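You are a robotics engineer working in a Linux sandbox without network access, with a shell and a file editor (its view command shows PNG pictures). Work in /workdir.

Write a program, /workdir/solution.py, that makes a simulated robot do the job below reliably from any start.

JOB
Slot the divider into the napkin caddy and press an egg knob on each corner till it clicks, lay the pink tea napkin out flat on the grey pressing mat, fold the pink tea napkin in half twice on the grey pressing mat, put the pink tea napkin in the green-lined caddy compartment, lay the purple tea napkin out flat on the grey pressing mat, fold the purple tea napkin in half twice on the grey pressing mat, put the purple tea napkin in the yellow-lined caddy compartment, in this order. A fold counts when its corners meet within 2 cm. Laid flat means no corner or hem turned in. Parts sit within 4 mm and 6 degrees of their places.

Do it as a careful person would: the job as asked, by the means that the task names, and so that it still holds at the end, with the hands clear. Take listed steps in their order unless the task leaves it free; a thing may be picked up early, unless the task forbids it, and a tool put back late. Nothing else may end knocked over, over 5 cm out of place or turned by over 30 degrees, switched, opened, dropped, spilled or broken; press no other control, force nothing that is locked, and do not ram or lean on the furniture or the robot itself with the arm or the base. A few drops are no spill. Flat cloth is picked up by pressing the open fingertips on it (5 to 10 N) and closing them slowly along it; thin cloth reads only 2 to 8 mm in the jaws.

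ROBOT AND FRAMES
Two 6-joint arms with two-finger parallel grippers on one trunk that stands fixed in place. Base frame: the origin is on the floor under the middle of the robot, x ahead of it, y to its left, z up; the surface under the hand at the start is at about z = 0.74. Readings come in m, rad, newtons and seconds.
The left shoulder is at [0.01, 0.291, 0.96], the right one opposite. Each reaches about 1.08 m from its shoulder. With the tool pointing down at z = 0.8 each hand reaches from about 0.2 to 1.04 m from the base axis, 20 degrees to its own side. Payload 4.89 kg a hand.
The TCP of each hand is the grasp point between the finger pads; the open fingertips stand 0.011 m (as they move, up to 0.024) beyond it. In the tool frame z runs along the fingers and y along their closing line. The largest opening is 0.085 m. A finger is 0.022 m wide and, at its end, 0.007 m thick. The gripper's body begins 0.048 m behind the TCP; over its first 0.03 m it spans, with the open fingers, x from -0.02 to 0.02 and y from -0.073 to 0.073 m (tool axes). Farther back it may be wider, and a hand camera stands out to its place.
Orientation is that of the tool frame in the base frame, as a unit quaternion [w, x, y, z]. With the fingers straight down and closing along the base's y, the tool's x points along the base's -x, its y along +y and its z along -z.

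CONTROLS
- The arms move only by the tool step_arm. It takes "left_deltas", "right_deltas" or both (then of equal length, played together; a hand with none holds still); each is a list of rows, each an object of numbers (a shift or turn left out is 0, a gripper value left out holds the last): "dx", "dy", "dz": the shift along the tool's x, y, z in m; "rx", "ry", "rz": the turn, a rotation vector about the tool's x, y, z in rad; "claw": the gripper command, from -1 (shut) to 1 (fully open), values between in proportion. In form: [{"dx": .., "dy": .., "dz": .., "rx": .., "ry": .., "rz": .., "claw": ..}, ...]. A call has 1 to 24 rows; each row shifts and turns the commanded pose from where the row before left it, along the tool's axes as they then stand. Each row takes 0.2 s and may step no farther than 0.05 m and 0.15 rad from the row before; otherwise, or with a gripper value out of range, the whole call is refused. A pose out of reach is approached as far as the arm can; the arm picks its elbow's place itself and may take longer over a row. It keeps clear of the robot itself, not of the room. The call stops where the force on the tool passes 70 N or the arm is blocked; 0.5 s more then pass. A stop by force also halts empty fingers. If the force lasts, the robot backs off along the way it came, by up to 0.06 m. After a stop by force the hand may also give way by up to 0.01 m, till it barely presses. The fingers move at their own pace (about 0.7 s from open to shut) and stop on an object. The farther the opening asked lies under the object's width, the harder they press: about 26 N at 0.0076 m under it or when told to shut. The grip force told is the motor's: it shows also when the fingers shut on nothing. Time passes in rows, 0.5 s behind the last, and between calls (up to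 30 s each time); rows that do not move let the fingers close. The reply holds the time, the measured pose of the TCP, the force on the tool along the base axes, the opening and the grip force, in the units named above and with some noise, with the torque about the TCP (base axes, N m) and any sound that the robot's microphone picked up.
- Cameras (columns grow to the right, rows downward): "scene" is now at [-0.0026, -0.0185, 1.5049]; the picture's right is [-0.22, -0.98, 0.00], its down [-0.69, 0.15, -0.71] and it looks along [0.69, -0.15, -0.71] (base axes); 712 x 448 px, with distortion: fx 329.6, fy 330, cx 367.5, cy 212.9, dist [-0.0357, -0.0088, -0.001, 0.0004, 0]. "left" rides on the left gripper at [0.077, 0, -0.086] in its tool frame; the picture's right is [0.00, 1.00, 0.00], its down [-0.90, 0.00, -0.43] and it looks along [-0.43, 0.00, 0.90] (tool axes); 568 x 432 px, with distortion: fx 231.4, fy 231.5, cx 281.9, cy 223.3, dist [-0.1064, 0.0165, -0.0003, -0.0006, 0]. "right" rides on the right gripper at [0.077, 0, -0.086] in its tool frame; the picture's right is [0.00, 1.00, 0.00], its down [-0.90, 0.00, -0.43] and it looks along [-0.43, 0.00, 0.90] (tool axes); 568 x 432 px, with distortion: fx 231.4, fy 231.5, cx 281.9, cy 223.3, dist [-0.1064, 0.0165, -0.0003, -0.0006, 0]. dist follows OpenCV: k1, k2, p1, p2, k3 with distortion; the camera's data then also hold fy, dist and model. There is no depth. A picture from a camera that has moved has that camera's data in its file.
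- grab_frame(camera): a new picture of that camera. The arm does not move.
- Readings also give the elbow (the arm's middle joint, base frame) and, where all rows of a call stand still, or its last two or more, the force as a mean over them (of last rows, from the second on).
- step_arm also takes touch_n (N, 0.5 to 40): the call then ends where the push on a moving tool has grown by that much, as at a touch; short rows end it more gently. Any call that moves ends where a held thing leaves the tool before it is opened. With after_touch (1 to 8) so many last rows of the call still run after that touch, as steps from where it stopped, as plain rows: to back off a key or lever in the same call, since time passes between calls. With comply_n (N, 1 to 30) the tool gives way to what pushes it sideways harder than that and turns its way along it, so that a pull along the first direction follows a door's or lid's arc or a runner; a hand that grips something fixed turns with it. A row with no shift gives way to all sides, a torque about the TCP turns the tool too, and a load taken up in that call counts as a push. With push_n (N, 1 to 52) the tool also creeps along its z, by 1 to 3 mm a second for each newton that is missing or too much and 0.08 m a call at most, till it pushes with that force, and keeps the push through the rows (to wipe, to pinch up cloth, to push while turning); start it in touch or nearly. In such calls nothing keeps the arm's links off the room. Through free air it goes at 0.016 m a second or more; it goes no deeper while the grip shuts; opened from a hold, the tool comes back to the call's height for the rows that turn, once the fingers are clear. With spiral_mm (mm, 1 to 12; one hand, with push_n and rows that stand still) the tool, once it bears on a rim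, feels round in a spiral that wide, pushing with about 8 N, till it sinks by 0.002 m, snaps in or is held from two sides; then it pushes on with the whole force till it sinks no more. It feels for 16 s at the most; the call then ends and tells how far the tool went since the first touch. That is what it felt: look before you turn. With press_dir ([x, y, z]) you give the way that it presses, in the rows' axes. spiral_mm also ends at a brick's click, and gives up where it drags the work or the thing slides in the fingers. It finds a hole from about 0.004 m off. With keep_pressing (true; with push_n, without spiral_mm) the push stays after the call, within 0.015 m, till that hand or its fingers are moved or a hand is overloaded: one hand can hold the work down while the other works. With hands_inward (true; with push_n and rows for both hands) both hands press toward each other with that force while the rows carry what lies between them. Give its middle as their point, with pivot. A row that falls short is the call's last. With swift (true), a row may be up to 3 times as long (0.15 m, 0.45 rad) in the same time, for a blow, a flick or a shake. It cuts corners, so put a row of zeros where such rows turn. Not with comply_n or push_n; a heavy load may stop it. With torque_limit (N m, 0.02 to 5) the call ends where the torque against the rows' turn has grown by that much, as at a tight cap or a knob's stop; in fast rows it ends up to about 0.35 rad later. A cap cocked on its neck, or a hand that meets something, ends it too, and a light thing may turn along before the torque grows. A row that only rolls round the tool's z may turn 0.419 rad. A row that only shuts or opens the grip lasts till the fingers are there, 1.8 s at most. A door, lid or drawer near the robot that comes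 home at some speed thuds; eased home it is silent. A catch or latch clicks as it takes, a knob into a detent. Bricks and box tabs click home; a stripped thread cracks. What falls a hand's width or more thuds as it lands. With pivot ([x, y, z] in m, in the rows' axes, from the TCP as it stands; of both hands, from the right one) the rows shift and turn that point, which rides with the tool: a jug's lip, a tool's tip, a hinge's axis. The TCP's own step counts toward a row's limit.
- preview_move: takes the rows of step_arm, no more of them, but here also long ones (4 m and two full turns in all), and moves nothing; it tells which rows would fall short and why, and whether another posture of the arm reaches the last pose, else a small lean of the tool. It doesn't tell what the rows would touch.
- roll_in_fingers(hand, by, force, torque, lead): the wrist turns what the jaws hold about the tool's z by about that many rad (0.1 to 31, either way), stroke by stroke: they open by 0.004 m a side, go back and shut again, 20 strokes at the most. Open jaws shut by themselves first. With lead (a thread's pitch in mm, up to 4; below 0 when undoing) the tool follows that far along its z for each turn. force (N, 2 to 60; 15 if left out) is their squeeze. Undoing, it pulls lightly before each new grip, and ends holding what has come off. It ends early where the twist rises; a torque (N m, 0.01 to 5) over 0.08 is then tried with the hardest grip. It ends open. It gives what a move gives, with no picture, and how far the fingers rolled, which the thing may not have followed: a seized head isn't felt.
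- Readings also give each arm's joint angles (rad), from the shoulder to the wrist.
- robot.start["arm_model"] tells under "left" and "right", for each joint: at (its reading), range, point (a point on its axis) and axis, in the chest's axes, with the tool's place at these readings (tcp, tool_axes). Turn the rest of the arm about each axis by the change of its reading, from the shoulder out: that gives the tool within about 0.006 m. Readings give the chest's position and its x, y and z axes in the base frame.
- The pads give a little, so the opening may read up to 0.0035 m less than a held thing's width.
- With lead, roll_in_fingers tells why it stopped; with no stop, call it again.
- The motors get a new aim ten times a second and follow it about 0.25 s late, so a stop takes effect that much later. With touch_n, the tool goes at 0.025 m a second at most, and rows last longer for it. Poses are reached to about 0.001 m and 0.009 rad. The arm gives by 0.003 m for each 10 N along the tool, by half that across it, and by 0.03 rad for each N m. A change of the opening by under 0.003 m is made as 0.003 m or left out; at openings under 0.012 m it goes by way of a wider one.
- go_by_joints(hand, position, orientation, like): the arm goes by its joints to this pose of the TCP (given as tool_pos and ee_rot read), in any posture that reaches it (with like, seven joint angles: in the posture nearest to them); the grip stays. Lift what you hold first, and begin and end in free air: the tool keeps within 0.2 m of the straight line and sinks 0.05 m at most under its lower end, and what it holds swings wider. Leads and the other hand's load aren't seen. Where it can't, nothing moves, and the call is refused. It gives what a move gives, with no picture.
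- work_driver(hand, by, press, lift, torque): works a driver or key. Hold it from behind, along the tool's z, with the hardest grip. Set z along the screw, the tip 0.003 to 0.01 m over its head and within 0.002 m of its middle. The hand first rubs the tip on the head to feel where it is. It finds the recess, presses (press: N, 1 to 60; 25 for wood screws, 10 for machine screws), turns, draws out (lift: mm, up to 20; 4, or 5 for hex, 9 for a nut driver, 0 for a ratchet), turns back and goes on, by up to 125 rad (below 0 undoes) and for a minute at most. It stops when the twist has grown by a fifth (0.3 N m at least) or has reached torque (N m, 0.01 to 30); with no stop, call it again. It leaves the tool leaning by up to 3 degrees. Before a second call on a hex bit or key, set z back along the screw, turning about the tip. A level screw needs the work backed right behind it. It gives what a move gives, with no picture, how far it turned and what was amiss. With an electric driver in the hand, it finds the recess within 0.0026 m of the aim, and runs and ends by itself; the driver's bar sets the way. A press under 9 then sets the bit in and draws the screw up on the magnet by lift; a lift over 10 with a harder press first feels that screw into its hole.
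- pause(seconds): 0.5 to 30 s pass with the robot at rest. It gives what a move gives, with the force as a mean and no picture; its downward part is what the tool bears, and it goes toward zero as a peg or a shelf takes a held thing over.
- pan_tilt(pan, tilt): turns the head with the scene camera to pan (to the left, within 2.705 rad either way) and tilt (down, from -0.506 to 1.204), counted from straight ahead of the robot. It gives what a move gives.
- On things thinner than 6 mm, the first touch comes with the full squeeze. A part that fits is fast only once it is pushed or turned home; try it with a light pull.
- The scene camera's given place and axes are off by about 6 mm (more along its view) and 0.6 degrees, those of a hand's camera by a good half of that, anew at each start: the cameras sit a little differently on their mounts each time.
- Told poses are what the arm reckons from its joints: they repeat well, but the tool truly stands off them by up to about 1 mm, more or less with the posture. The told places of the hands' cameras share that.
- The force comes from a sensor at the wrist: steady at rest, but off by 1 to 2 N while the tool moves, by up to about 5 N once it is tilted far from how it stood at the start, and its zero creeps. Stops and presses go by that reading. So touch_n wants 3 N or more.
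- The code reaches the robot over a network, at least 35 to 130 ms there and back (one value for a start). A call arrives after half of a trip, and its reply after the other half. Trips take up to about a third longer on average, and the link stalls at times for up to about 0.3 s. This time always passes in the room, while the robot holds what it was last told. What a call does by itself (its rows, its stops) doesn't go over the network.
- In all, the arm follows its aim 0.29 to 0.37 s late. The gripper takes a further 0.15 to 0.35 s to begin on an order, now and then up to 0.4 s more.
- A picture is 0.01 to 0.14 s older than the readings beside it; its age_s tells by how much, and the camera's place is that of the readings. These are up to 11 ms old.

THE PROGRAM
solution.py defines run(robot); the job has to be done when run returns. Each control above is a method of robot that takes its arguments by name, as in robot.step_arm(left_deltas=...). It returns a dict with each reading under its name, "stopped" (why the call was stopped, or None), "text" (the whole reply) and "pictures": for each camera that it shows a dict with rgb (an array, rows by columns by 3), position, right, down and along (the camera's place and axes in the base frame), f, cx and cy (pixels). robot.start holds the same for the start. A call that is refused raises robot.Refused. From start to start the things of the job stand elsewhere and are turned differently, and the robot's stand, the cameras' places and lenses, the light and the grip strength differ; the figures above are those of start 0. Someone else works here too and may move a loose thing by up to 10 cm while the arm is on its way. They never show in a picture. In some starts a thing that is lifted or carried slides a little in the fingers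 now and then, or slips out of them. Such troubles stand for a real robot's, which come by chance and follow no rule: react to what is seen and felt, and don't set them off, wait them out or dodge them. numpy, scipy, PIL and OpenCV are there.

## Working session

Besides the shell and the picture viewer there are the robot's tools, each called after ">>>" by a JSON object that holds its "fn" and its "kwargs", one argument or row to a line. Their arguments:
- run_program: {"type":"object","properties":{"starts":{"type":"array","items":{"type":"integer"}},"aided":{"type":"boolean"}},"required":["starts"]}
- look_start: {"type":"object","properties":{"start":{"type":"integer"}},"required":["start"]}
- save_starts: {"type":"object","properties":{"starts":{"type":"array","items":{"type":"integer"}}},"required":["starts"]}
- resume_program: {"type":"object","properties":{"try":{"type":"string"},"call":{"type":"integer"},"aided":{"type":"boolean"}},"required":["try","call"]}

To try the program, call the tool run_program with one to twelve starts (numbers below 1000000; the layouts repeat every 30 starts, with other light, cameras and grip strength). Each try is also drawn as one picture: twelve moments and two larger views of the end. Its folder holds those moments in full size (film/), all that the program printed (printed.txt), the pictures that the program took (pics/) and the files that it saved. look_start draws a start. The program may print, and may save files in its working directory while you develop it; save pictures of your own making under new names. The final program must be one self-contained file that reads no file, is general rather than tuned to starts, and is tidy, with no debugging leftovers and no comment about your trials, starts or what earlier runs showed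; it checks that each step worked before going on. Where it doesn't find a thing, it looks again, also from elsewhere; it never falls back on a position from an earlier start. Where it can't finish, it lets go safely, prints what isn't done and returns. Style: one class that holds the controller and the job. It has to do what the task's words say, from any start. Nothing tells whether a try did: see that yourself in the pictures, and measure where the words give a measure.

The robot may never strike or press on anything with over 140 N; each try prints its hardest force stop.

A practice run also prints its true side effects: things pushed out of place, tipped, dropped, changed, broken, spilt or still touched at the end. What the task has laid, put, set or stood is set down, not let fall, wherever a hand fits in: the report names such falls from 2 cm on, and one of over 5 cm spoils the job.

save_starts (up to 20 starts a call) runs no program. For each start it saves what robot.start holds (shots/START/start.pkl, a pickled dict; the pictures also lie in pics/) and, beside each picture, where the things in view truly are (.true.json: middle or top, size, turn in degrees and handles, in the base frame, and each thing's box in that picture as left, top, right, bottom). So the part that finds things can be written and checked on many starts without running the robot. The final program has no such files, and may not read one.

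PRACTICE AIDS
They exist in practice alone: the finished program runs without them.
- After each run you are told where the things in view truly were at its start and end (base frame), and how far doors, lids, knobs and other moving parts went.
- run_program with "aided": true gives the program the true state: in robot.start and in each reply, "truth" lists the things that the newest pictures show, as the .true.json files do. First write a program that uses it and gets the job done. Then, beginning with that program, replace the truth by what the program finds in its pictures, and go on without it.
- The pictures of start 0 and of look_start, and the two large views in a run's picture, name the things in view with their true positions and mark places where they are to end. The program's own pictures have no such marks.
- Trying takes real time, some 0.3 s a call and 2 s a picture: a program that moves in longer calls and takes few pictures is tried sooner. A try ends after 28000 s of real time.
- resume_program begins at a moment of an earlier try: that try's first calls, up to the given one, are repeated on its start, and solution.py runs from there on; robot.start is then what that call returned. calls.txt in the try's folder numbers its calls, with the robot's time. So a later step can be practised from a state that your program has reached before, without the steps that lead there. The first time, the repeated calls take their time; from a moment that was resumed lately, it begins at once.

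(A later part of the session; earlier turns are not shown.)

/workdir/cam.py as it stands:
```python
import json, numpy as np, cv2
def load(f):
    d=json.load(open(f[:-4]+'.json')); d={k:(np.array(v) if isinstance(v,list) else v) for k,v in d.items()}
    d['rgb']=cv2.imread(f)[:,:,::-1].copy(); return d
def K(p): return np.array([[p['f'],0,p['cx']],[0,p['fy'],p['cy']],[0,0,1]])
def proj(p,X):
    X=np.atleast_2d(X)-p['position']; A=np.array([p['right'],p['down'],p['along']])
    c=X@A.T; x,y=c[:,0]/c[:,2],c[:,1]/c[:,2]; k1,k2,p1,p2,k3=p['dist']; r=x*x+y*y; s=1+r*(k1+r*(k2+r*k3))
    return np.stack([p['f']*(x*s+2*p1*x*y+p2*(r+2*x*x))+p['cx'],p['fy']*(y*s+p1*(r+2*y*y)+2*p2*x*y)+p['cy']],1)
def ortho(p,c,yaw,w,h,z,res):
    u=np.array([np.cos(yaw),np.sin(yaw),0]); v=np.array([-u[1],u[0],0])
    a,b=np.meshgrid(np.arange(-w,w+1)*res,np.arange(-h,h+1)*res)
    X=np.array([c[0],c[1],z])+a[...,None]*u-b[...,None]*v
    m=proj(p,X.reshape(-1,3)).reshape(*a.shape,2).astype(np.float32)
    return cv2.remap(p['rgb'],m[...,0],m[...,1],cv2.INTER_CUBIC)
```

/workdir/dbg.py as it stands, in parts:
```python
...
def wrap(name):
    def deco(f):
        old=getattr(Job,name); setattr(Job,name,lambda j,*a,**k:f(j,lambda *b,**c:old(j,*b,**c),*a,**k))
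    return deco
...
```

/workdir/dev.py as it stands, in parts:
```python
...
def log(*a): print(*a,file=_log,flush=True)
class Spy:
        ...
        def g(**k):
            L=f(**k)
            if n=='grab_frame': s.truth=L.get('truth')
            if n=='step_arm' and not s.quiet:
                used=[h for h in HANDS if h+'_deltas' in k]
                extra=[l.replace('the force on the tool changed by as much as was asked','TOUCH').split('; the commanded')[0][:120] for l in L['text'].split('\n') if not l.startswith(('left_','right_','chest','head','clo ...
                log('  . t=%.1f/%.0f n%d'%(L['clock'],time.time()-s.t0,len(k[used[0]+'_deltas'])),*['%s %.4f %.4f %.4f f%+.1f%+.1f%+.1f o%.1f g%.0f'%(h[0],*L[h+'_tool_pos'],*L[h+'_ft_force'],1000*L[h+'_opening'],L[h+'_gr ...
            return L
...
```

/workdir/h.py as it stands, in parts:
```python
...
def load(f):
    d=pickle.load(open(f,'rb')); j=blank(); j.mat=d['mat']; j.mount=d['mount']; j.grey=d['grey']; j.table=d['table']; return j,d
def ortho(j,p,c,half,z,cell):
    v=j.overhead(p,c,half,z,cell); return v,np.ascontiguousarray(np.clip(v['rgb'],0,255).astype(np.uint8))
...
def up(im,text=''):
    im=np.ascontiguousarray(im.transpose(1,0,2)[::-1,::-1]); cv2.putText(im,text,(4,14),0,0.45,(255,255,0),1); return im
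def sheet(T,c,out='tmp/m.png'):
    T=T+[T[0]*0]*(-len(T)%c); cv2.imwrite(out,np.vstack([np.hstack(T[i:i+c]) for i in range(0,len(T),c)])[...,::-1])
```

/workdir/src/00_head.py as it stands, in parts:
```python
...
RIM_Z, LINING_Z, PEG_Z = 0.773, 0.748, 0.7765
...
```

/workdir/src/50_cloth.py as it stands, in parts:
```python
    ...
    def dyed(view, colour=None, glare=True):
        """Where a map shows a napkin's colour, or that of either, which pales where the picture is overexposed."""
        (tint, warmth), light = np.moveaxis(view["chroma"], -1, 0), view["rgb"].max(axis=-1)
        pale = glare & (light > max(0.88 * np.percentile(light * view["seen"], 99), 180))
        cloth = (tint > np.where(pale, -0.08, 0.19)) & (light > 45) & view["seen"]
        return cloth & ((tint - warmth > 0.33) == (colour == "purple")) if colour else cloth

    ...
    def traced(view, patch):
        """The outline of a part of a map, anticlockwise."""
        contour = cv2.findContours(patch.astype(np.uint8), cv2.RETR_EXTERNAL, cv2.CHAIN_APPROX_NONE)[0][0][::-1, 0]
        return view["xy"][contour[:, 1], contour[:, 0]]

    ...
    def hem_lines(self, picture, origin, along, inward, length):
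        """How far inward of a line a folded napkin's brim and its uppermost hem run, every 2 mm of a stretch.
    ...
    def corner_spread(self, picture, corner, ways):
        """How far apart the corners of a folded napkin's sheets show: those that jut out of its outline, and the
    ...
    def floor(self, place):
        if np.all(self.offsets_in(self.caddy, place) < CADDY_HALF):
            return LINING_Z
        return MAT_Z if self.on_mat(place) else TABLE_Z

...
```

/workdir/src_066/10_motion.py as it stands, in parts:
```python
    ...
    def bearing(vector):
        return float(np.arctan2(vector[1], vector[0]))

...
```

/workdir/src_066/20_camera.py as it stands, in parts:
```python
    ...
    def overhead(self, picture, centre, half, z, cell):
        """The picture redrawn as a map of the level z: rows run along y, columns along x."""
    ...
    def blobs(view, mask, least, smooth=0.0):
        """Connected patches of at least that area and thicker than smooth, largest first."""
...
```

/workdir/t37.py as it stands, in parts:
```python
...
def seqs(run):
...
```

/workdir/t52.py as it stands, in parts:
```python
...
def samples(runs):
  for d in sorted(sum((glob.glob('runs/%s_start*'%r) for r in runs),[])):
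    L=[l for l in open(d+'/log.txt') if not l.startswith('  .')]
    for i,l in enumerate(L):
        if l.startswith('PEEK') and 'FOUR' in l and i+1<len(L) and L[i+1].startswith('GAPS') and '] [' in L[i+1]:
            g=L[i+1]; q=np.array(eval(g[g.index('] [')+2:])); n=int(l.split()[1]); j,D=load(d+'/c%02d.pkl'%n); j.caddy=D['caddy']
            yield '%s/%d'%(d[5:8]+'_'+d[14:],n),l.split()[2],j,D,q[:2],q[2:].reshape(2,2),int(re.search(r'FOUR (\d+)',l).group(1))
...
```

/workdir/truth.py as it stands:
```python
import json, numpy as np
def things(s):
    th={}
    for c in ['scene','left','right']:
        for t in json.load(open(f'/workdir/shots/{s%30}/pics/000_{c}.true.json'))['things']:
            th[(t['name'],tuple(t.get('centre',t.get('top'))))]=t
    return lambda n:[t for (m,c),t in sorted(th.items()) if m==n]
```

>>> {"fn": "resume_program", "kwargs": {
  "try": "runs/066_start115",
  "call": 217,
  "aided": true
}}

```text
start 115: the program ran to its end; ended at 475 s after 31 calls; force stops 0; side effects: none; picture: runs/083_start115/film.png
truly, at the start (base frame, m): napkin caddy middle [0.648, -0.555, 0.76], turned 92.0 degrees; caddy divider middle [0.552, -0.143, 0.771], turned -88.0 degrees; egg knob middle [0.64, -0.166, 0.76], turned -18.0 degrees; egg knob middle [0.584, -0.308, 0.76], turned -5.0 degrees; egg knob middle [0.479, -0.265, 0.76], turned -18.0 degrees; egg knob middle [0.658, -0.115, 0.76], turned -76.0 degrees; tea napkin middle [0.49, 0.192, 0.757], its own corners [[0.531, 0.292, 0.741], [0.503, 0.184, 0.741], [0.466, 0.079, 0.741], [0.483, 0.156, 0.768]], 19% lying open; grey pressing mat top [0.603, -0.158, 0.745], turned -90.0 degrees; green-lined caddy compartment top [0.744, -0.552, 0.748], turned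 92.0 degrees; tea napkin middle [0.804, 0.157, 0.756], its own corners [[0.689, 0.162, 0.75], [0.777, 0.122, 0.741], [0.911, 0.125, 0.741], [0.791, 0.249, 0.745]], 24% lying open; yellow-lined caddy compartment top [0.552, -0.558, 0.748], turned 92.0 degrees
truly, at the end (base frame, m): napkin caddy middle [0.647, -0.557, 0.76], turned 92.0 degrees; caddy divider middle [0.647, -0.556, 0.778], turned -88.0 degrees; egg knob middle [0.448, -0.479, 0.788], turned -63.0 degrees; egg knob middle [0.846, -0.634, 0.788], turned -25.0 degrees; egg knob middle [0.84, -0.466, 0.788], turned -36.0 degrees; tea napkin middle [0.576, -0.136, 0.75], its own corners [[0.505, -0.21, 0.747], [0.522, -0.218, 0.746], [0.471, -0.15, 0.748], [0.48, -0.151, 0.757]], 29% lying open; grey pressing mat top [0.603, -0.158, 0.745], turned -90.0 degrees; green-lined caddy compartment top [0.743, -0.553, 0.748], turned 92.0 degrees; tea napkin middle [0.804, 0.157, 0.756], its own corners [[0.689, 0.162, 0.75], [0.777, 0.122, 0.741], [0.911, 0.125, 0.741], [0.791, 0.249, 0.745]], 24% lying open; yellow-lined caddy compartment top [0.551, -0.56, 0.748], turned 92.0 degrees; twig nest middle [0.54, 0.79, 0.747], turned -90.0 degrees; twig nest middle [0.625, 0.79, 0.747], turned -90.0 degrees
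(-0.004, 0)
before [[11, -144, 7], [6, -149, 1], [-3, 142, 9], [2, 150, 7]] [0.9992 0.0411]
up [[-4, -111, -12], [-8, -119, -17], [-9, 123, -9], [-4, 131, -11]] [(2.3, 29), (8.3, 29)]
way40 [[-5, -103, -33], [-6, -115, -39], [-8, 111, -31], [-4, 119, -32]] [(2.3, 29), (8.3, 30)]
way41 [[12, -22, -112], [2, -8, -132], [8, 0, -127], [1, 13, -131]] [(2.3, 29), (8.3, 29)]
way42 [[26, -8, -112], [-7, 61, -165], [-11, 57, -156], [-8, 9, -131]] [(2.3, 28), (8.1, 28)]
way43 [[16, -6, -114], [-21, 66, -164], [-24, 62, -156], [-22, 9, -130]] [(2.3, 29), (8.1, 29)]
way30 [[-102, 1, -44], [-154, 67, -48], [-147, 65, -39], [-122, 7, -43]] [(2.3, 29), (8.1, 29)]
way31 [[-111, -1, -24], [-164, 65, -22], [-155, 64, -13], [-130, 6, -23]] [(2.3, 28), (8.3, 28)]
way32 [[-118, 0, -8], [-169, 68, -6], [-160, 67, 3], [-135, 8, -7]] [(2.3, 29), (8.3, 29)]
85 u [27, 10, -24, -15] v [-36, -28, 32, 31] z [1, 2, 3, 12] top 29
```

>>> {"fn": "resume_program", "kwargs": {
  "try": "runs/066_start115",
  "call": 217,
  "aided": true
}}

```text
start 115: the program ran to its end; ended at 499 s after 45 calls; force stops 0; side effects: none; picture: runs/084_start115/film.png
truly, at the start (base frame, m): napkin caddy middle [0.648, -0.555, 0.76], turned 92.0 degrees; caddy divider middle [0.552, -0.143, 0.771], turned -88.0 degrees; egg knob middle [0.64, -0.166, 0.76], turned -18.0 degrees; egg knob middle [0.584, -0.308, 0.76], turned -5.0 degrees; egg knob middle [0.479, -0.265, 0.76], turned -18.0 degrees; egg knob middle [0.658, -0.115, 0.76], turned -76.0 degrees; tea napkin middle [0.49, 0.192, 0.757], its own corners [[0.531, 0.292, 0.741], [0.503, 0.184, 0.741], [0.466, 0.079, 0.741], [0.483, 0.156, 0.768]], 19% lying open; grey pressing mat top [0.603, -0.158, 0.745], turned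 -90.0 degrees; green-lined caddy compartment top [0.744, -0.552, 0.748], turned 92.0 degrees; tea napkin middle [0.804, 0.157, 0.756], its own corners [[0.689, 0.162, 0.75], [0.777, 0.122, 0.741], [0.911, 0.125, 0.741], [0.791, 0.249, 0.745]], 24% lying open; yellow-lined caddy compartment top [0.552, -0.558, 0.748], turned 92.0 degrees
truly, at the end (base frame, m): napkin caddy middle [0.647, -0.557, 0.76], turned 92.0 degrees; caddy divider middle [0.647, -0.556, 0.778], turned -88.0 degrees; egg knob middle [0.448, -0.479, 0.788], turned -63.0 degrees; egg knob middle [0.846, -0.634, 0.788], turned -25.0 degrees; egg knob middle [0.84, -0.466, 0.788], turned -36.0 degrees; tea napkin middle [0.587, -0.154, 0.748], its own corners [[0.514, -0.223, 0.755], [0.521, -0.221, 0.746], [0.507, -0.216, 0.749], [0.521, -0.224, 0.754]], 27% lying open; grey pressing mat top [0.603, -0.158, 0.745], turned -90.0 degrees; green-lined caddy compartment top [0.743, -0.553, 0.748], turned 92.0 degrees; tea napkin middle [0.804, 0.157, 0.756], its own corners [[0.689, 0.162, 0.75], [0.777, 0.122, 0.741], [0.911, 0.125, 0.741], [0.791, 0.249, 0.745]], 24% lying open; yellow-lined caddy compartment top [0.551, -0.56, 0.748], turned 92.0 degrees; twig nest middle [0.54, 0.79, 0.747], turned -90.0 degrees; twig nest middle [0.625, 0.79, 0.747], turned -90.0 degrees
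(0.004, 0)
before [[8, -143, 7], [7, -149, 1], [-2, 142, 9], [0, 150, 9]] [0.9992 0.0411]
up [[2, -121, -10], [-1, -127, -16], [-6, 116, -8], [-2, 126, -9]] [(2.3, 12), (9.9, 26)]
way40 [[1, -115, -34], [0, -121, -39], [-4, 106, -31], [-1, 115, -32]] [(2.3, 12), (9.9, 27)]
way41 [[9, -12, -119], [0, 10, -134], [-10, 1, -119], [-12, 8, -124]] [(2.3, 12), (3.1, 7)]
way42 [[23, 0, -118], [0, 7, -134], [-1, -6, -119], [-7, -5, -124]] [(2.3, 12), (3.1, 6)]
way43 [[11, -1, -120], [-9, 8, -135], [-9, -6, -119], [-15, -5, -124]] [(2.3, 12), (3.1, 7)]
way30 [[-100, 0, -44], [-115, 6, -41], [-103, -4, -36], [-111, -2, -35]] [(2.3, 12), (3.1, 7)]
way31 [[-113, -1, -24], [-127, 4, -21], [-115, -5, -16], [-122, -4, -15]] [(2.3, 12), (3.1, 7)]
way32 [[-119, -2, -8], [-132, 3, -5], [-119, -5, 0], [-125, -4, 1]] [(2.3, 12), (3.6, 7)]
16 u [5, -9, 5, -2] v [0, 5, -3, -2] z [1, 4, 9, 10] top 14
```

```bash
cd /workdir && cat > t58.py <<'EOF'
import glob,re,sys,numpy as np
R=[]
for d in sorted(sum((glob.glob('runs/%s_start*'%q) for q in sys.argv[1:]),[])):
    A=open(d+'/log.txt').read().split('\n')
    one=[x for l in A if l.startswith('BITE fold1 True') for x in re.findall(r'\(([\d.]+), (\d+)',l)]
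    for i,l in enumerate(A):
        if l.startswith('BITE fold2 True'):
            p=[x for x in A[:i] if x.startswith('PRESS')][-1]; P=eval(p[p.index('{'):]); hs=sorted(P,key=lambda h:P[h][0])
            s=[x for x in A[i:] if x.startswith('SEE')]; m=s and re.search(r'FOUR (\d+)',s[0]); F=int(m.group(1)) if m else 99
            seq=[]
            for x in A[i-4:i+4]:
                if x.startswith('  .'):
                    m=re.search(r' %s [\d.]+ [-\d.]+ [\d.]+ f\S+ o([\d.]+) g(\d+)'%hs[0],x)
                    if m: seq.append('%s/%s'%m.groups())
            R.append((F,d[5:8]+'_'+d[14:],' '.join(seq),' '.join('%s/%s'%x for x in one[:4])))
for r in sorted(R): print('F%2d %-8s %-50s | %s'%r)
EOF
python3 t58.py 058 066
```

```text
F 9 066_105  58.8/3 3.2/9 3.2/8 3.2/8 3.2/8 15.0/0              | 2.1/39 7.7/33 2.1/37 2.1/7
F10 066_103  59.2/2 4.0/5 3.6/4 3.6/3 4.0/4 14.8/0              | 2.3/4 2.3/5 2.0/24 2.3/4
F10 066_106  58.4/2 3.6/9 3.6/9 3.6/9 3.6/9 14.4/0              | 2.4/4 2.8/4 2.4/4 2.0/26
F10 066_112  59.2/2 4.3/6 3.1/3 3.1/3 3.7/3 14.9/0              | 8.7/24 1.9/26 9.3/26 9.3/26
F11 058_101  59.2/1 4.0/26 4.0/26 3.6/27 3.6/27 14.9/0          | 2.0/27 9.6/27 2.0/27 2.0/26
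F11 058_96   59.2/2 3.2/11 3.2/10 3.2/10 3.2/10 15.2/0          | 8.8/28 2.0/27 2.0/28 9.2/28
F11 066_104  58.3/2 3.6/6 3.2/4 3.2/4 3.2/5 15.1/0              | 1.6/44 8.4/41 1.6/44 1.6/44
F12 058_92   58.8/1 4.3/6 4.0/5 4.0/4 4.0/5 14.9/0              | 9.2/26 1.9/27 1.9/26 1.9/27
F13 058_100  58.8/2 3.6/5 3.6/4 3.6/5 4.0/5 14.7/0              | 9.2/30 9.2/30 9.2/28 9.2/30
F13 058_98   58.7/4 9.2/30 8.3/29 3.3/11 3.6/12 15.5/0          | 2.0/33 9.2/32 2.0/33 9.2/33
F13 058_99   58.5/2 3.0/11 2.7/11 3.0/10 3.0/10 15.2/0          | 1.5/42 2.3/4 1.5/42 2.3/5
F13 066_103  59.5/1 2.9/24 2.9/25 2.9/25 2.9/25 14.8/0          | 2.3/4 2.3/5 2.0/24 2.3/4
F13 066_110  59.2/2 3.6/7 3.6/8 3.2/8 3.6/7 15.6/0              | 2.0/27 2.4/6 7.6/14 2.0/27
F13 066_111  58.9/2 2.7/43 2.3/43 2.3/43 2.7/43 14.4/0          | 8.4/41 8.4/42 1.5/43 1.5/43
F14 058_95   58.9/2 3.5/6 3.5/5 3.5/5 3.5/5 14.7/0              | 1.9/38 1.6/38 2.4/4 1.9/37
F14 066_109  58.8/2 3.6/6 3.2/5 3.2/6 3.2/6 15.2/0              | 9.2/31 2.0/6 2.0/31 2.0/31
F15 058_100  58.8/1 4.0/3 2.7/30 2.3/29 2.3/30 14.5/0           | 9.2/30 9.2/30 9.2/28 9.2/30
F15 058_95   58.4/1 3.5/9 3.5/9 3.5/9 4.0/10 14.7/0             | 1.9/38 1.6/38 2.4/4 1.9/37
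F15 066_111  58.9/2 2.7/43 2.7/42 2.7/43 2.7/43 14.8/0          | 8.4/41 8.4/42 1.5/43 1.5/43
F16 058_91   58.5/1 3.9/38 3.9/39 3.9/39 3.6/39 14.8/0          | 2.0/39 1.7/39 1.7/39 2.0/38
F17 058_92   58.8/1 4.8/7 3.6/4 3.6/4 4.0/5 15.1/0              | 9.2/26 1.9/27 1.9/26 1.9/27
F18 058_101  59.2/2 4.8/5 4.4/3 4.4/3 4.4/3 14.4/0              | 2.0/27 9.6/27 2.0/27 2.0/26
F18 058_99   58.9/3 4.2/8 3.4/7 3.4/7 3.4/7 14.8/0              | 1.5/42 2.3/4 1.5/42 2.3/5
F18 066_105  58.1/2 3.5/7 3.5/7 3.2/7 3.5/7 15.7/0              | 2.1/39 7.7/33 2.1/37 2.1/7
F18 066_113  58.4/2 4.0/7 3.6/6 3.2/5 3.2/5 15.2/0              | 8.0/34 1.6/41 1.6/41 8.4/41
F19 058_101  59.2/2 2.7/26 2.7/26 2.7/27 2.7/27 14.9/0          | 2.0/27 9.6/27 2.0/27 2.0/26
F19 058_93   59.1/2 2.7/35 2.7/35 2.7/35 2.7/35 14.9/0          | 1.9/35 1.9/35 8.9/34 1.9/34
F19 058_96   59.2/2 4.0/3 2.8/28 2.8/28 2.8/28 14.8/0           | 8.8/28 2.0/27 2.0/28 9.2/28
F19 066_106  59.6/2 4.8/6 4.4/5 4.4/5 4.4/5 14.4/0              | 2.4/4 2.8/4 2.4/4 2.0/26
F20 058_98   59.1/2 8.3/24 3.3/7 3.3/7 3.3/8 15.2/0             | 2.0/33 9.2/32 2.0/33 9.2/33
F21 058_91   58.5/1 3.1/6 2.8/6 2.8/6 3.1/7 15.1/0              | 2.0/39 1.7/39 1.7/39 2.0/38
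F21 066_109  58.8/2 4.0/4 2.9/31 2.9/31 2.9/30 14.8/0           | 9.2/31 2.0/6 2.0/31 2.0/31
F22 058_100  58.8/2 3.6/3 2.3/29 2.3/30 2.3/30 14.5/0           | 9.2/30 9.2/30 9.2/28 9.2/30
F22 058_93   59.7/4 4.9/5 4.9/5 4.3/5 4.3/4 15.1/0              | 1.9/35 1.9/35 8.9/34 1.9/34
F22 066_112  59.5/2 2.5/26 2.5/26 2.5/26 2.8/26 14.9/0          | 8.7/24 1.9/26 9.3/26 9.3/26
F22 066_115  58.8/1 3.1/6 3.1/6 3.1/6 3.1/6 15.1/0              | 2.1/29 8.3/28 2.3/5 9.6/22
F25 058_95   44.0/1 6.7/16 2.4/38 2.4/38 2.4/38 15.2/0          | 1.9/38 1.6/38 2.4/4 1.9/37
F25 058_99   58.5/2 4.9/11 4.6/9 4.2/6 4.2/7 14.8/0             | 1.5/42 2.3/4 1.5/42 2.3/5
F25 066_110  58.8/2 2.8/26 2.8/27 2.8/27 2.8/27 14.8/0          | 2.0/27 2.4/6 7.6/14 2.0/27
F26 058_102  58.5/3 3.5/8 3.2/7 3.2/7 3.5/7 14.5/0              | 2.0/45 1.5/45 2.0/45 2.0/10
F27 066_107  58.1/0 3.1/28 2.9/29 2.9/29 2.9/29 14.9/0          | 9.1/28 1.9/28 6.7/26 1.9/29
F29 066_115  58.5/0 3.6/5 3.1/5 3.1/5 3.6/6 14.3/0              | 2.1/29 8.3/28 2.3/5 9.6/22
F33 066_113  59.2/2 2.4/41 2.4/41 2.4/41 2.4/41 15.2/0          | 8.0/34 1.6/41 1.6/41 8.4/41
F37 058_102  48.5/0 2.7/17 2.7/16 2.5/16 2.7/17 14.7/0          | 2.0/45 1.5/45 2.0/45 2.0/10
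F40 066_115  58.5/1 2.9/13 2.9/13 2.9/13 2.9/13 14.8/0          | 2.1/29 8.3/28 2.3/5 9.6/22
F43 066_107  58.8/1 2.4/29 2.4/29 2.4/29 2.4/29 15.1/0          | 9.1/28 1.9/28 6.7/26 1.9/29
F46 066_108  68.3/0 2.6/27 2.3/26 2.3/27 2.3/27 2.3/27          | 2.0/26 2.0/26 2.0/26 2.0/7
F70 066_108  44.6/0 2.3/9 2.3/8 2.3/8 2.3/8 2.3/8               | 2.0/26 2.0/26 2.0/26 2.0/7
F99 058_91   58.0/0 3.9/5 2.5/39 2.5/39 2.8/39 14.8/0           | 2.0/39 1.7/39 1.7/39 2.0/38
F99 058_92   58.0/0 4.0/4 2.9/27 2.4/27 2.4/27 14.9/0           | 9.2/26 1.9/27 1.9/26 1.9/27
F99 066_104  58.3/2 4.3/7 2.4/43 2.4/44 2.4/43 15.1/0           | 1.6/44 8.4/41 1.6/44 1.6/44
F99 066_109  58.8/2 4.0/8 3.2/7 3.2/5 3.2/7 15.2/0              | 9.2/31 2.0/6 2.0/31 2.0/31
```

```bash
cd /workdir && cat t53.py; python3 t53.py 066; cat e37.py; ls runs/066_start*/s*.pkl | wc -l
```

```text
from t52 import *
R=[]
for name,st,j,D,corner,ways,F in samples(sys.argv[1:]):
    S=1000*j.corner_spread(D['pic'],corner,ways); C=np.array(D['nap']['own_corners']); xy=1000*np.linalg.norm(C[:,None,:2]-C[:,:2],axis=2).max(); R.append((S,F,xy,name,st))
for st in ('fold2','stow'): print(st,' '.join('%.0f:%d(%.0f)'%r[:3]+('['+r[3]+']' if abs(r[0]-r[1])>8 and max(r[:2])>17 else '') for r in sorted(R,key=lambda t:np.nan_to_num(t[0],nan=99)) if r[4]==st))
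fold2 2:10(10) 3:13(10) 4:18(12)[066_105/38] 5:11(11) 6:9(8) 7:10(8) 7:10(11) 7:21(20)[066_109/16] 8:14(9) 10:13(12) 13:15(13) 16:18(13) 16:19(14) 25:25(24) 25:29(26) nan:13(11) nan:13(11) nan:13(11)
stow 2:11(7) 5:11(8) 11:12(11) 12:28(22)[066_109/19] 14:13(12) 16:20(20) 17:21(17) 21:24(22) 23:26(25)
CAP[0]=2700
@wrap('corner_spread')
def _(j,f,picture,corner,ways):
    r=f(picture,corner,ways)
    if ST['stage']=='stow':
        d=j.unit(ways.sum(0)); P=[picture]
        for s in (-.075,.075):
            place=corner+s*d; P.append(j.look('right',place,.19,j.outward('right',place)))
        dump(j,'s%02d.pkl'%_n[0],P,corner=corner,ways=ways,nap=nearest(j,corner))
    return r
def run(robot): whole(robot)
9
```

```bash
cd /workdir && cat h.py; cat t52.py; cat > t59.py <<'EOF'
from h import *
T=[]
for f in sorted(glob.glob('runs/066_start*/s*.pkl')):
    j,D=load(f); j.caddy=D['caddy']; C=np.array(D['nap']['own_corners']); F=1000*np.linalg.norm(C[:,None]-C,axis=2).max(); c=D['corner']; w=D['ways']
    for k,p in enumerate(D['pic']):
        v,im=ortho(j,p,c+.015*w.sum(0),.04,LINING_Z+.004,.0004); im=np.clip((im-np.percentile(im,1))*1.15,0,255).astype(np.uint8)
        S=1000*j.corner_spread(p,c,w)
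        T.append(up(im,'%s F%d z%d S%.0f'%(f[14:17],F,1000*(C[:,2].max()-LINING_Z),S)))
sheet(T,9)
EOF
python3 t59.py; ls -t tmp/*.png | head -2
```

```text
# offline harness: real source + saved pictures
import sys,pickle,numpy as np,cv2,glob,os,json
from cam import load as _load
from truth import things
np.set_printoptions(precision=4, suppress=True, linewidth=170)
log=truth=draw=lambda *a,**k:0
exec(''.join(open(f).read() for f in sorted(glob.glob('/workdir/src/*.py'))))
def blank():
    j=Job.__new__(Job); j.mount={c:np.zeros(6) for c in ('scene',)+HANDS}; j.grey={c:np.array([.05,.15]) for c in j.mount}; j.table=j.mat=j.caddy=None; return j
def pic(f,jaws=.085):
    p=_load(f); p['name']=f[:-4].split('_')[-1]
    if p['name']!='scene':
        a=np.arctan2(.43,.9); A=np.array([[0,1,0],[-np.cos(a),0,-np.sin(a)],[-np.sin(a),0,np.cos(a)]])
        R=Rotation.from_matrix(np.array([p['right'],p['down'],p['along']]).T@A); p.update(jaws=jaws,tool=(p['position']-R.apply(HAND_CAMERA),R))
    return p
def files(run): return [f for f in sorted(glob.glob(run+'/pics/*.png'),key=lambda f:int(os.path.basename(f).split('_')[0])) if '/000_' not in f]
def surveyed(run):
    c=run+'/survey.pkl'; j=blank()
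    if os.path.exists(c): j.__dict__.update(pickle.load(open(c,'rb'))); return j
    P=[pic(f) for f in files(run)[:7]]; j.mat=j.spot_mat(P[0]); j.table=j.spot_table(P[0]); j.calibrate(P); j.table=j.spot_table(P[0])
    pickle.dump(j.__dict__,open(c,'wb')); return j
def load(f):
    d=pickle.load(open(f,'rb')); j=blank(); j.mat=d['mat']; j.mount=d['mount']; j.grey=d['grey']; j.table=d['table']; return j,d
def ortho(j,p,c,half,z,cell):
    v=j.overhead(p,c,half,z,cell); return v,np.ascontiguousarray(np.clip(v['rgb'],0,255).astype(np.uint8))
def px(v,p): return tuple(np.round((np.array(p[:2])-v['xy'][0,0])/v['cell']).astype(int).tolist())
def up(im,text=''):
    im=np.ascontiguousarray(im.transpose(1,0,2)[::-1,::-1]); cv2.putText(im,text,(4,14),0,0.45,(255,255,0),1); return im
def sheet(T,c,out='tmp/m.png'):
    T=T+[T[0]*0]*(-len(T)%c); cv2.imwrite(out,np.vstack([np.hstack(T[i:i+c]) for i in range(0,len(T),c)])[...,::-1])
from h import *
import re
def samples(runs):
  for d in sorted(sum((glob.glob('runs/%s_start*'%r) for r in runs),[])):
    L=[l for l in open(d+'/log.txt') if not l.startswith('  .')]
    for i,l in enumerate(L):
        if l.startswith('PEEK') and 'FOUR' in l and i+1<len(L) and L[i+1].startswith('GAPS') and '] [' in L[i+1]:
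            g=L[i+1]; q=np.array(eval(g[g.index('] [')+2:])); n=int(l.split()[1]); j,D=load(d+'/c%02d.pkl'%n); j.caddy=D['caddy']
            yield '%s/%d'%(d[5:8]+'_'+d[14:],n),l.split()[2],j,D,q[:2],q[2:].reshape(2,2),int(re.search(r'FOUR (\d+)',l).group(1))
def tips(j,picture,colour,corner,ways):
    z=j.floor(corner+.03*ways.sum(0))+.004
    view=j.overhead(picture,corner+.02*ways.sum(0),.06,z,.0005)
    patch=max(j.blobs(view,j.dyed(view,colour),.001,.003),key=lambda p:p[120,120]).astype(np.uint8)
    c=cv2.findContours(patch,cv2.RETR_EXTERNAL,cv2.CHAIN_APPROX_NONE)[0][0][::-1,0]; o=view['xy'][c[:,1],c[:,0]]
    a,b=np.roll(o,-8,0)-o,o-np.roll(o,8,0); turn=np.arctan2(b[:,0]*a[:,1]-b[:,1]*a[:,0],(a*b).sum(1))
    return o[(turn>.6)&(turn>=np.max([np.roll(turn,k) for k in range(-6,7)],0))&(np.linalg.norm(o-corner,axis=1)<.036)],z
def top(j,picture,colour,corner,ways):
    offs=[]
    for inward,along in (ways,ways[::-1]):
        b,u=j.hem_lines(picture,colour,corner+.025*along,along,inward,.09)
        x=.025+.002*np.arange(len(u)); offs.append(np.polyval(np.polyfit(x[:22],u[:22],1),.008) if not np.isnan(u).any() else np.nan)
    return corner+np.array(offs)@ways
if __name__=='__main__':
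  T=[];R=[]
  for name,st,j,D,corner,ways,F in samples(sys.argv[1:]):
    P,z=tips(j,D['pic'],D['colour'],corner,ways); t=top(j,D['pic'],D['colour'],corner,ways); A=np.vstack([P,t]); S=1000*np.linalg.norm(A[:,None]-A,axis=2).max()
    C=np.array(D['nap']['own_corners']); xy=1000*np.linalg.norm(C[:,None,:2]-C[:,:2],axis=2).max(); R.append((S,F,xy,name,st))
    v,im=ortho(j,D['pic'],corner+.015*ways.sum(0),.04,z,.0004)
    for p in P: cv2.circle(im,px(v,p),2,(0,255,0),-1)
    if not np.isnan(t).any(): cv2.circle(im,px(v,t),2,(0,0,255),-1)
    for p in C: cv2.circle(im,px(v,j.on_plane(D['pic'],j.project(D['pic'],p),z)),4,(255,255,255),1)
    T.append((S,up(im,'%s S%.0f F%d'%(name[4:],S,F))))
  T=[t for s,t in sorted(T,key=lambda t:np.nan_to_num(t[0],nan=99))]; sheet(T[:48],8)
  for st in ('fold2','stow'): print(st,' '.join('%.0f:%d(%.0f)'%r[:3] for r in sorted(R,key=lambda t:np.nan_to_num(t[0],nan=99)) if r[4]==st))
tmp/m.png
tmp/m1.png
```

View /workdir/tmp/m.png

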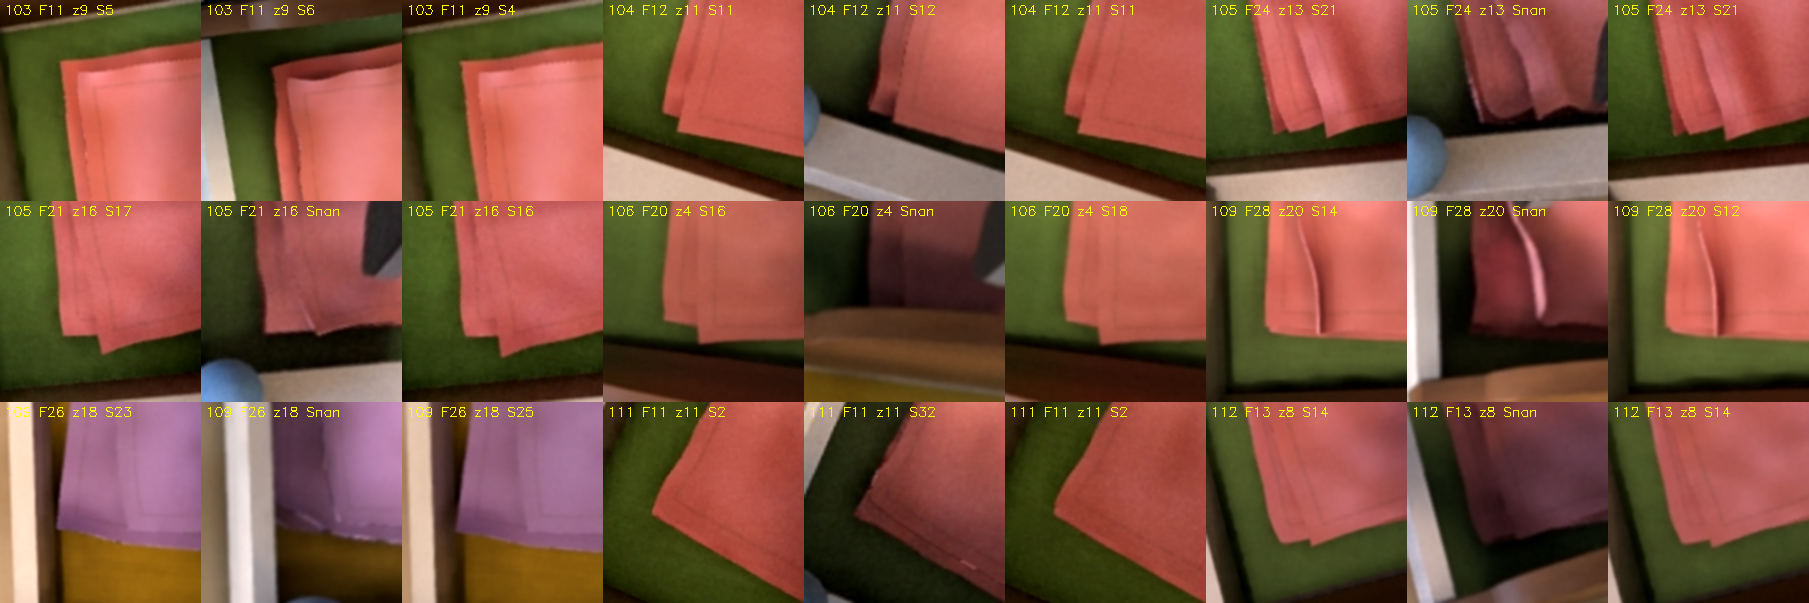

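```bash
cd /workdir && cat > t60.py <<'EOF'
from t52 import *
def spread(self,picture,corner,ways,start,length):
        hems = np.array([self.hem_lines(picture, corner + start * along, along, inward, length)[1]
                         for inward, along in (ways, ways[::-1])])
        middle = corner + 0.02 * ways.sum(axis=0)
        view = self.overhead(picture, middle, 0.06, self.floor(middle) + 0.004, 0.0005)
        patches = self.blobs(view, self.dyed(view), 0.001, 0.003)
        if np.isnan(hems).any() or not patches:
            return np.nan
        uppermost = corner + np.polyfit(start-.008 + 0.002 * np.arange(hems.shape[1]), hems.T, 1)[1] @ ways
        outline = self.traced(view, patches[0])
        courses = np.array([self.bearing(chord) for chord in np.roll(outline, -8, axis=0) - outline])
        bends = self.wrap(courses - np.roll(courses, 8))
        sharpest = bends >= np.max([np.roll(bends, shift) for shift in range(-6, 7)], axis=0)
        tips = np.vstack([uppermost, outline[sharpest & (bends > 0.6) & (np.linalg.norm(outline - corner, axis=1) < 0.036)]])
        return np.linalg.norm(tips[:, None] - tips, axis=2).max()
VAR=[(.02,.056),(.012,.04),(.015,.03),(.02,.036),(.02,.09)]
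R=[]
for name,st,j,D,corner,ways,F in samples(sys.argv[1:]):
    C=np.array(D['nap']['own_corners']); xy=1000*np.linalg.norm(C[:,None,:2]-C[:,:2],axis=2).max()
    R.append((F,xy,1000*np.ptp(C[:,2]),name,st,[1000*spread(j,D['pic'],corner,ways,*v) for v in VAR]))
for F,xy,z,name,st,S in sorted(R): print('F%2d xy%2d z%2d %-12s %-5s'%(F,xy,z,name,st),' '.join('%3.0f'%s for s in S))
EOF
python3 t60.py 054 058 066
```

```text
F 9 xy 8 z 6 066_105/16   fold2   6   7   7   7   5
F10 xy 7 z 8 066_103/37   fold2   7 nan   6   6   7
F10 xy10 z 7 066_106/14   fold2   2 nan nan   2   1
F10 xy10 z 5 066_112/16   fold2   7   8   7   7   6
F11 xy 7 z10 066_111/18   stow    2   3   3   2  11
F11 xy 8 z 8 066_103/40   stow    5   4   4   5   5
F11 xy 9 z 9 058_96/32    fold2   0   0   0   1   1
F11 xy10 z 8 058_101/50   fold2   8   9   9   8   8
F11 xy11 z10 066_104/16   fold2   5  21  21  19   5
F12 xy 8 z12 058_91/17    stow    4   5   5   4   5
F12 xy10 z10 066_104/19   stow   11  11  11  11  11
F12 xy10 z12 058_92/38    fold2   4   4   4   3   5
F13 xy10 z11 058_100/46   fold2   3   4   3   3   3
F13 xy10 z10 066_103/20   fold2   3   3   3   4   3
F13 xy11 z11 066_111/33   fold2 nan  22  22 nan nan
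F13 xy11 z11 066_111/34   fold2 nan   2   1 nan   4
F13 xy11 z11 066_111/35   fold2 nan   0   1 nan   1
F13 xy12 z 7 066_112/19   stow   14  14  14  14  14
F13 xy12 z 6 058_99/38    fold2   3   3   3   3   3
F13 xy12 z 6 066_110/42   fold2  10   7  10  10  10
F13 xy13 z 5 058_98/16    fold2   8   8   8   8   8
F14 xy 9 z11 066_109/35   fold2   8   9   9   9   9
F14 xy11 z12 058_95/37    fold2  11  10  10  11  10
F14 xy13 z 7 058_99/20    stow   13  13  13  13  13
F14 xy13 z11 058_101/53   stow   10  11  11  10  10
F15 xy13 z 9 066_111/15   fold2  13  13  13  13  13
F15 xy14 z11 058_92/41    stow   12  13  13  17  12
F15 xy15 z10 058_100/29   fold2   9   9   9   9   8
F16 xy16 z10 058_91/14    fold2   7   7   7   7   7
F16 xy16 z 8 058_101/34   stow   16  16  16  16  16
F17 xy14 z 9 058_92/21    fold2  10  11  10  10  11
F17 xy15 z 9 058_92/24    stow   12  12  12  11  12
F17 xy17 z 4 058_98/38    stow   13 nan nan nan  12
F18 xy12 z17 066_105/38   fold2   4   3   3   4   3
F18 xy13 z13 066_113/14   fold2  16  16  16  16  16
F18 xy17 z 8 058_101/31   fold2  17  17  17  17  17
F18 xy17 z11 058_96/19    stow   17  17  17  17  17
F18 xy18 z 6 058_99/17    fold2  15  16  15  15  15
F19 xy14 z18 066_106/37   fold2  16  16  16  16  16
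F19 xy18 z 9 058_96/35    stow   18  18  18  18  18
F19 xy18 z 8 058_93/15    fold2  19  18  18  19  18
F19 xy19 z 5 058_98/19    stow   15  16  16  15  16
F19 xy19 z 8 058_101/14   fold2   7   8   8   7   8
F19 xy19 z 8 058_96/16    fold2   8   9  10   8   8
F20 xy20 z 3 066_106/17   stow   16  16  16  16  16
F20 xy20 z 5 058_99/60    stow   17  17  17  17  17
F20 xy20 z 4 058_98/35    fold2  10  10  10  10  10
F21 xy16 z15 066_105/41   stow   17  17  17  17  17
F21 xy20 z18 066_109/16   fold2   7   9  10   9   7
F22 xy14 z19 058_93/34    fold2   7   9   8   7   7
F22 xy17 z17 058_100/12   fold2  11  12  12  12  11
F22 xy20 z15 058_95/40    stow   20  21  21  20  20
F22 xy21 z 7 058_95/18    stow   22  22  22  22  22
F22 xy22 z10 058_101/17   stow   19  19  18  19  21
F24 xy21 z12 066_105/19   stow   21  21  21  21  21
F25 xy18 z19 058_93/37    stow   12  17  16  10  12
F25 xy24 z 8 066_110/17   fold2  25  23  24  24  26
F25 xy25 z 6 058_95/15    fold2  28  28  28  28  28
F25 xy25 z 6 058_99/57    fold2   1   1   1   1   1
F26 xy22 z15 058_102/58   fold2  17  18  18  17  16
F26 xy25 z17 066_109/40   stow   23  25  25  23  23
F26 xy25 z10 058_100/49   stow   21 nan nan  20  11
F28 xy22 z20 066_109/19   stow   12  19  19  18  11
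F29 xy26 z13 066_115/44   fold2  25  26  23  25  25
F32 xy31 z 5 058_100/32   stow   35 nan nan  35  35
```

```bash
cd /workdir && cat > t61.py <<'EOF'
from t37 import *
R=[]
for run in sys.argv[1:]:
  for c in seqs(run):
    if 'fold2' not in c or not c['fold2']['nap'] or not c['flat']['nap']: continue
    L=''.join(c['lines']); hand=re.search(r'STEP fold_second (\w+)',L).group(1)
    if hand=='None': continue
    order=[0,1,2,3] if hand=='right' else [3,2,1,0]
    Z=[C(c,k)[order][:,2]-(.748 if k=='stow' else .745) if k in c and c[k]['nap'] else np.full(4,-.001) for k in ('flat','fold1','square','fold2','stow')]
    X=C(c,'fold2'); F=1000*np.linalg.norm(X[:,None]-X,axis=2).max()
    if F<32: R.append((Z[3][3],'%s#%2d F%2d '%(c['d'][5:8]+c['d'][14:],c['flat']['n'],F)+' | '.join(r(z) for z in Z)+' N%d'%sum(l.startswith('NUDGE') for l in c['lines'])))
for z,s in sorted(R): print(s)
EOF
python3 t61.py 054 058 066
```

```text
05466# 6 F30  12   8  12   1 |  17   5   1   1 |  14   4   1   2 |   1   2   1   5 |   1   5   0  14 N2
05898#25 F20   1  12  11   1 |   4   1   1   5 |   5   1   1   6 |   1   3   1   5 |   1   2   1   5 N2
066110#33 F13   1   8   6   1 |   4   1   9   5 |   7   1   9   5 |   1   7   6   5 |  -2   4   3   4 N1
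05469#32 F25   3   2  10   2 |   4   8   2   7 |   4   8   2   7 |   1   2   1   6 |   1   4   3  11 N0
05474# 8 F16   1  11  10   1 |   3   1   1   4 |   6   1   1   5 |   1   8   3   6 |   1   8  10  12 N1
058101# 5 F19   1   7   1   1 |   3   3  10   1 |   5   2   7   4 |   1   3   9   6 |   1   4  11  10 N1
066109#24 F14   5  16   1   1 |   6   1   6   5 |   8   1   7   4 |   1   3  12   6 |  -2   2  10   4 N2
066112# 7 F10   3  11   4   1 |   4   1   1   2 |   7   1   1   4 |   1   1   1   6 |   1   2   3   8 N1
05471#53 F25   1   2  13   5 |   1   7   1   9 |   4   7   1   6 |   1   2   1   7 |   6   1   3   8 N2
058101#22 F18   3  20   8   1 |   5   1   4   6 |   6   1   5   5 |   1   6   9   7 |   1   6   9   8 N1
058101#39 F11  11  14   1   1 |   9   1   5   5 |   9   1   7   3 |   1   3   9   7 |   1   5  12   7 N2
05895# 6 F25   7   7   1   1 |   7   1   5   3 |  10   1   5   4 |   1   6   5   7 |   0   6   7   7 N1
05899# 6 F18   1   1  11   1 |   9   7   1   3 |   7   4   1   4 |   1   2   2   7 |   2   5   6   9 N2
05899#27 F13   1  10   3   1 |   4   1   6   1 |   6   1   5   4 |   1   4   7   7 |   1   9  10   1 N2
05899#46 F25   4   9   5   2 |  11   1   1   1 |   7   1   1   5 |   1   3   1   7 |   1   5   1   6 N2
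066105# 6 F 9   1  12   1   2 |   5   1   8   1 |   5   1   8   3 |   1   6   7   7 |   1   9  10  13 N2
066106# 5 F10   2   8  12   1 |   6   6   1   2 |   6   6   1   3 |   0   1   5   7 |   1   1   4   4 N1
05466#31 F13   1  12  11   1 |   6   2   1   5 |   6   1   1   6 |   1   7   4   8 |   1  10   2  14 N1
05471# 6 F16   1   1   1   1 |   7  14  10   2 |   7  13  10   2 |   1   1  16   8 |   1   1  19  10 N1
05474#36 F27   6  10  13   1 |   7   3   1   5 |   7   3   1   5 |   1   2   1   8 |   1   1   2   8 N0
05475#52 F15   1  15   6   1 |   9   1   1   4 |   6   1   1   5 |   1   4   4   8 |   1  14  10  10 N1
05476# 8 F11   1  11  12   2 |   3   1   1   5 |   2   1   1   5 |   1   4   5   8 |   1   8   1   9 N5
05479#31 F13   1  11   7   2 |   2   1   1   3 |   2   1   1   5 |   1   2   2   8 |   5   5   6   9 N1
05898# 5 F13   1  14   4   1 |   1   1   2   7 |   3   1   2   2 |   3   7   7   8 |   5   9  10   9 N2
05467#30 F30  10   8   6   3 |  11   6  10   7 |  14   6   3   7 |   1   5  13   9 |   1   6  11  10 N1
05475#27 F18  11   1   1   1 |  19   4   8   1 |  14   6   7   3 |   1   2   3   9 |   1   5   8   5 N1
05891#29 F21   4   1   1   1 |   7   7   6  10 |   8   7   7   6 |   1   0   9   9 |  -1  -1  -1  -1 N5
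05893# 6 F19   3   8  11  10 |   8   1   1  13 |   8   1   1   7 |   1   9   8   9 |  -1  -1  -1  -1 N1
05896# 5 F19   8   2   5   4 |   8   6   1   6 |   9   5   1   6 |   1   1   1   9 |   1   2   5  12 N2
066103#10 F13  10   8   9   1 |  11   3   9   4 |  11   3   6   3 |   0   4  10   9 |  -3   1   6   5 N2
066103#28 F10   1  11  10   1 |   1   2   2   3 |   4   3   3   5 |   1   5   7   9 |   1   7   9   8 N1
066110# 6 F25   1   1  12   1 |   2   9   1   4 |   2   9   1  10 |   1   1   5   9 |  -1  -1  -1  -1 N2
066112#25 F22  14   6  10   1 |  15   1   1   5 |  16   1   1   4 |   1   6   1   9 |  -1  -1  -1  -1 N2
05476#40 F15   5   7   1   1 |   6   1  11   4 |   5   1  12   3 |   1   2  11  10 |   1   4  11  10 N1
05892#11 F17   4   1   1   1 |   4  12   9   2 |   4  12   9   3 |   1   2   9  10 |   2   3  10  11 N2
05896#23 F11   1   8  13   1 |   4   2   1   3 |   5   2   1   7 |   1   1   3  10 |   1   3   5  10 N1
066111# 6 F15   1  13   9   3 |   6   2   1   5 |   6   3   1   6 |   1   2   4  10 |   1   3   4  11 N1
05477# 6 F22   3   9  13   1 |   5   1   1   1 |   7   1   1   7 |   1   5   3  11 |   1   5   5  12 N1
05891# 5 F16   1   9  15   8 |   2   1   1  10 |   4   1   1  10 |   1   1   4  11 |   1   3   6  13 N1
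066104# 5 F11   1  13  13   1 |   5   1   1   2 |   6   1   1   6 |   1   3   3  11 |   1   5   5  11 N2
066111#24 F13  10   2  11   3 |  11   6   1   6 |  10   8   1   9 |   0   2   3  11 |  -1  -1  -1  -1 N1
05472#59 F12   1   3   6   7 |   1   9   2  10 |   4   7   1  12 |   0   2   4  12 |  -1  -1  -1  -1 N1
058100#37 F13   7  12   9   5 |   7   1   1   6 |   8   1   1   7 |   1   4   3  12 |   1   5   8  11 N1
05892#29 F12   4  10  13   3 |   4   1   2   3 |   9   1   1   6 |   0   9   3  12 |   1   9   9  12 N1
05895#28 F14   9   1   1   1 |  11  11   9   3 |  11  10   7   6 |   1   4  13  12 |   1   6  16  10 N1
066107#30 F27   1   8   4   6 |   1   1   4   9 |   4   0   3   9 |   1  10   6  12 |  -1  -1  -1  -1 N2
066115#21 F22   3  15  14   3 |  10   1   2   6 |   8   1   3   7 |   2   9   7  12 |  -1  -1  -1  -1 N1
05895#49 F15   5   6  10   9 |   5   4   1  10 |   9   2   1  11 |   1   1   1  13 |  -1  -1  -1  -1 N2
066113# 5 F18   1   1   1   3 |   7   2  12   3 |   3   7  12   2 |   0   1  11  13 |  -1  -1  -1  -1 N1
05469# 5 F14   6  13  13   2 |   7   1   1   5 |  10   1   1   5 |   1  12   7  14 |   5   3  -7  16 N1
05472#10 F16   7   1   1   9 |  12  16   9  12 |  12  13   9   7 |   1   1  12  14 |   1   3  20  14 N2
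05477#31 F20   1   3   1   3 |   3   4   9   7 |   2   5   8   8 |   1   1  13  14 |   2  25  20   7 N1
05481# 5 F21   3  10  13   4 |   5   1   1   9 |   6   1   1   8 |   5   9   2  14 |   5  14   4   9 N2
05481#36 F20   5   1   1   8 |   7  10   4  10 |   9   9   4  10 |   1   1   6  14 |   1   1  10  12 N2
058100#20 F15   4  15   9   3 |   5   1   5   5 |   4   1   4   6 |   6   8   4  14 |   7  12   7  12 N1
066115#35 F29  10   8   8  12 |  16  10   1  13 |  15  10   1  13 |   1   1   2  14 |  -1  -1  -1  -1 N1
058102#50 F26   1   1   1   8 |  20  17   8   9 |  20  17   8   9 |   1   1  14  16 |  -1  -1  -1  -1 N1
066105#27 F18   1  14  13   7 |   7   1   1   7 |   7   1   1  11 |   1   2   3  18 |   1   2   4  16 N2
066109# 5 F21   1  12  15  10 |   2   7   1  15 |   7   7   1  15 |   0   1   5  18 |   0   1   6  20 N2
066106#26 F19   4  10   1  11 |   6   1   1  15 |   8   1   1  13 |   1   8   7  19 |  -1  -1  -1  -1 N2
058100# 5 F22   1  12   1   3 |   5   1   5   8 |   5   1   5   8 |   3  10   6  20 |   3  16  12  20 N0
05893#27 F22  12  12  16  13 |  16   1   3  15 |  16   1   3  15 |   1   4   5  20 |   1   7  10  20 N0
```

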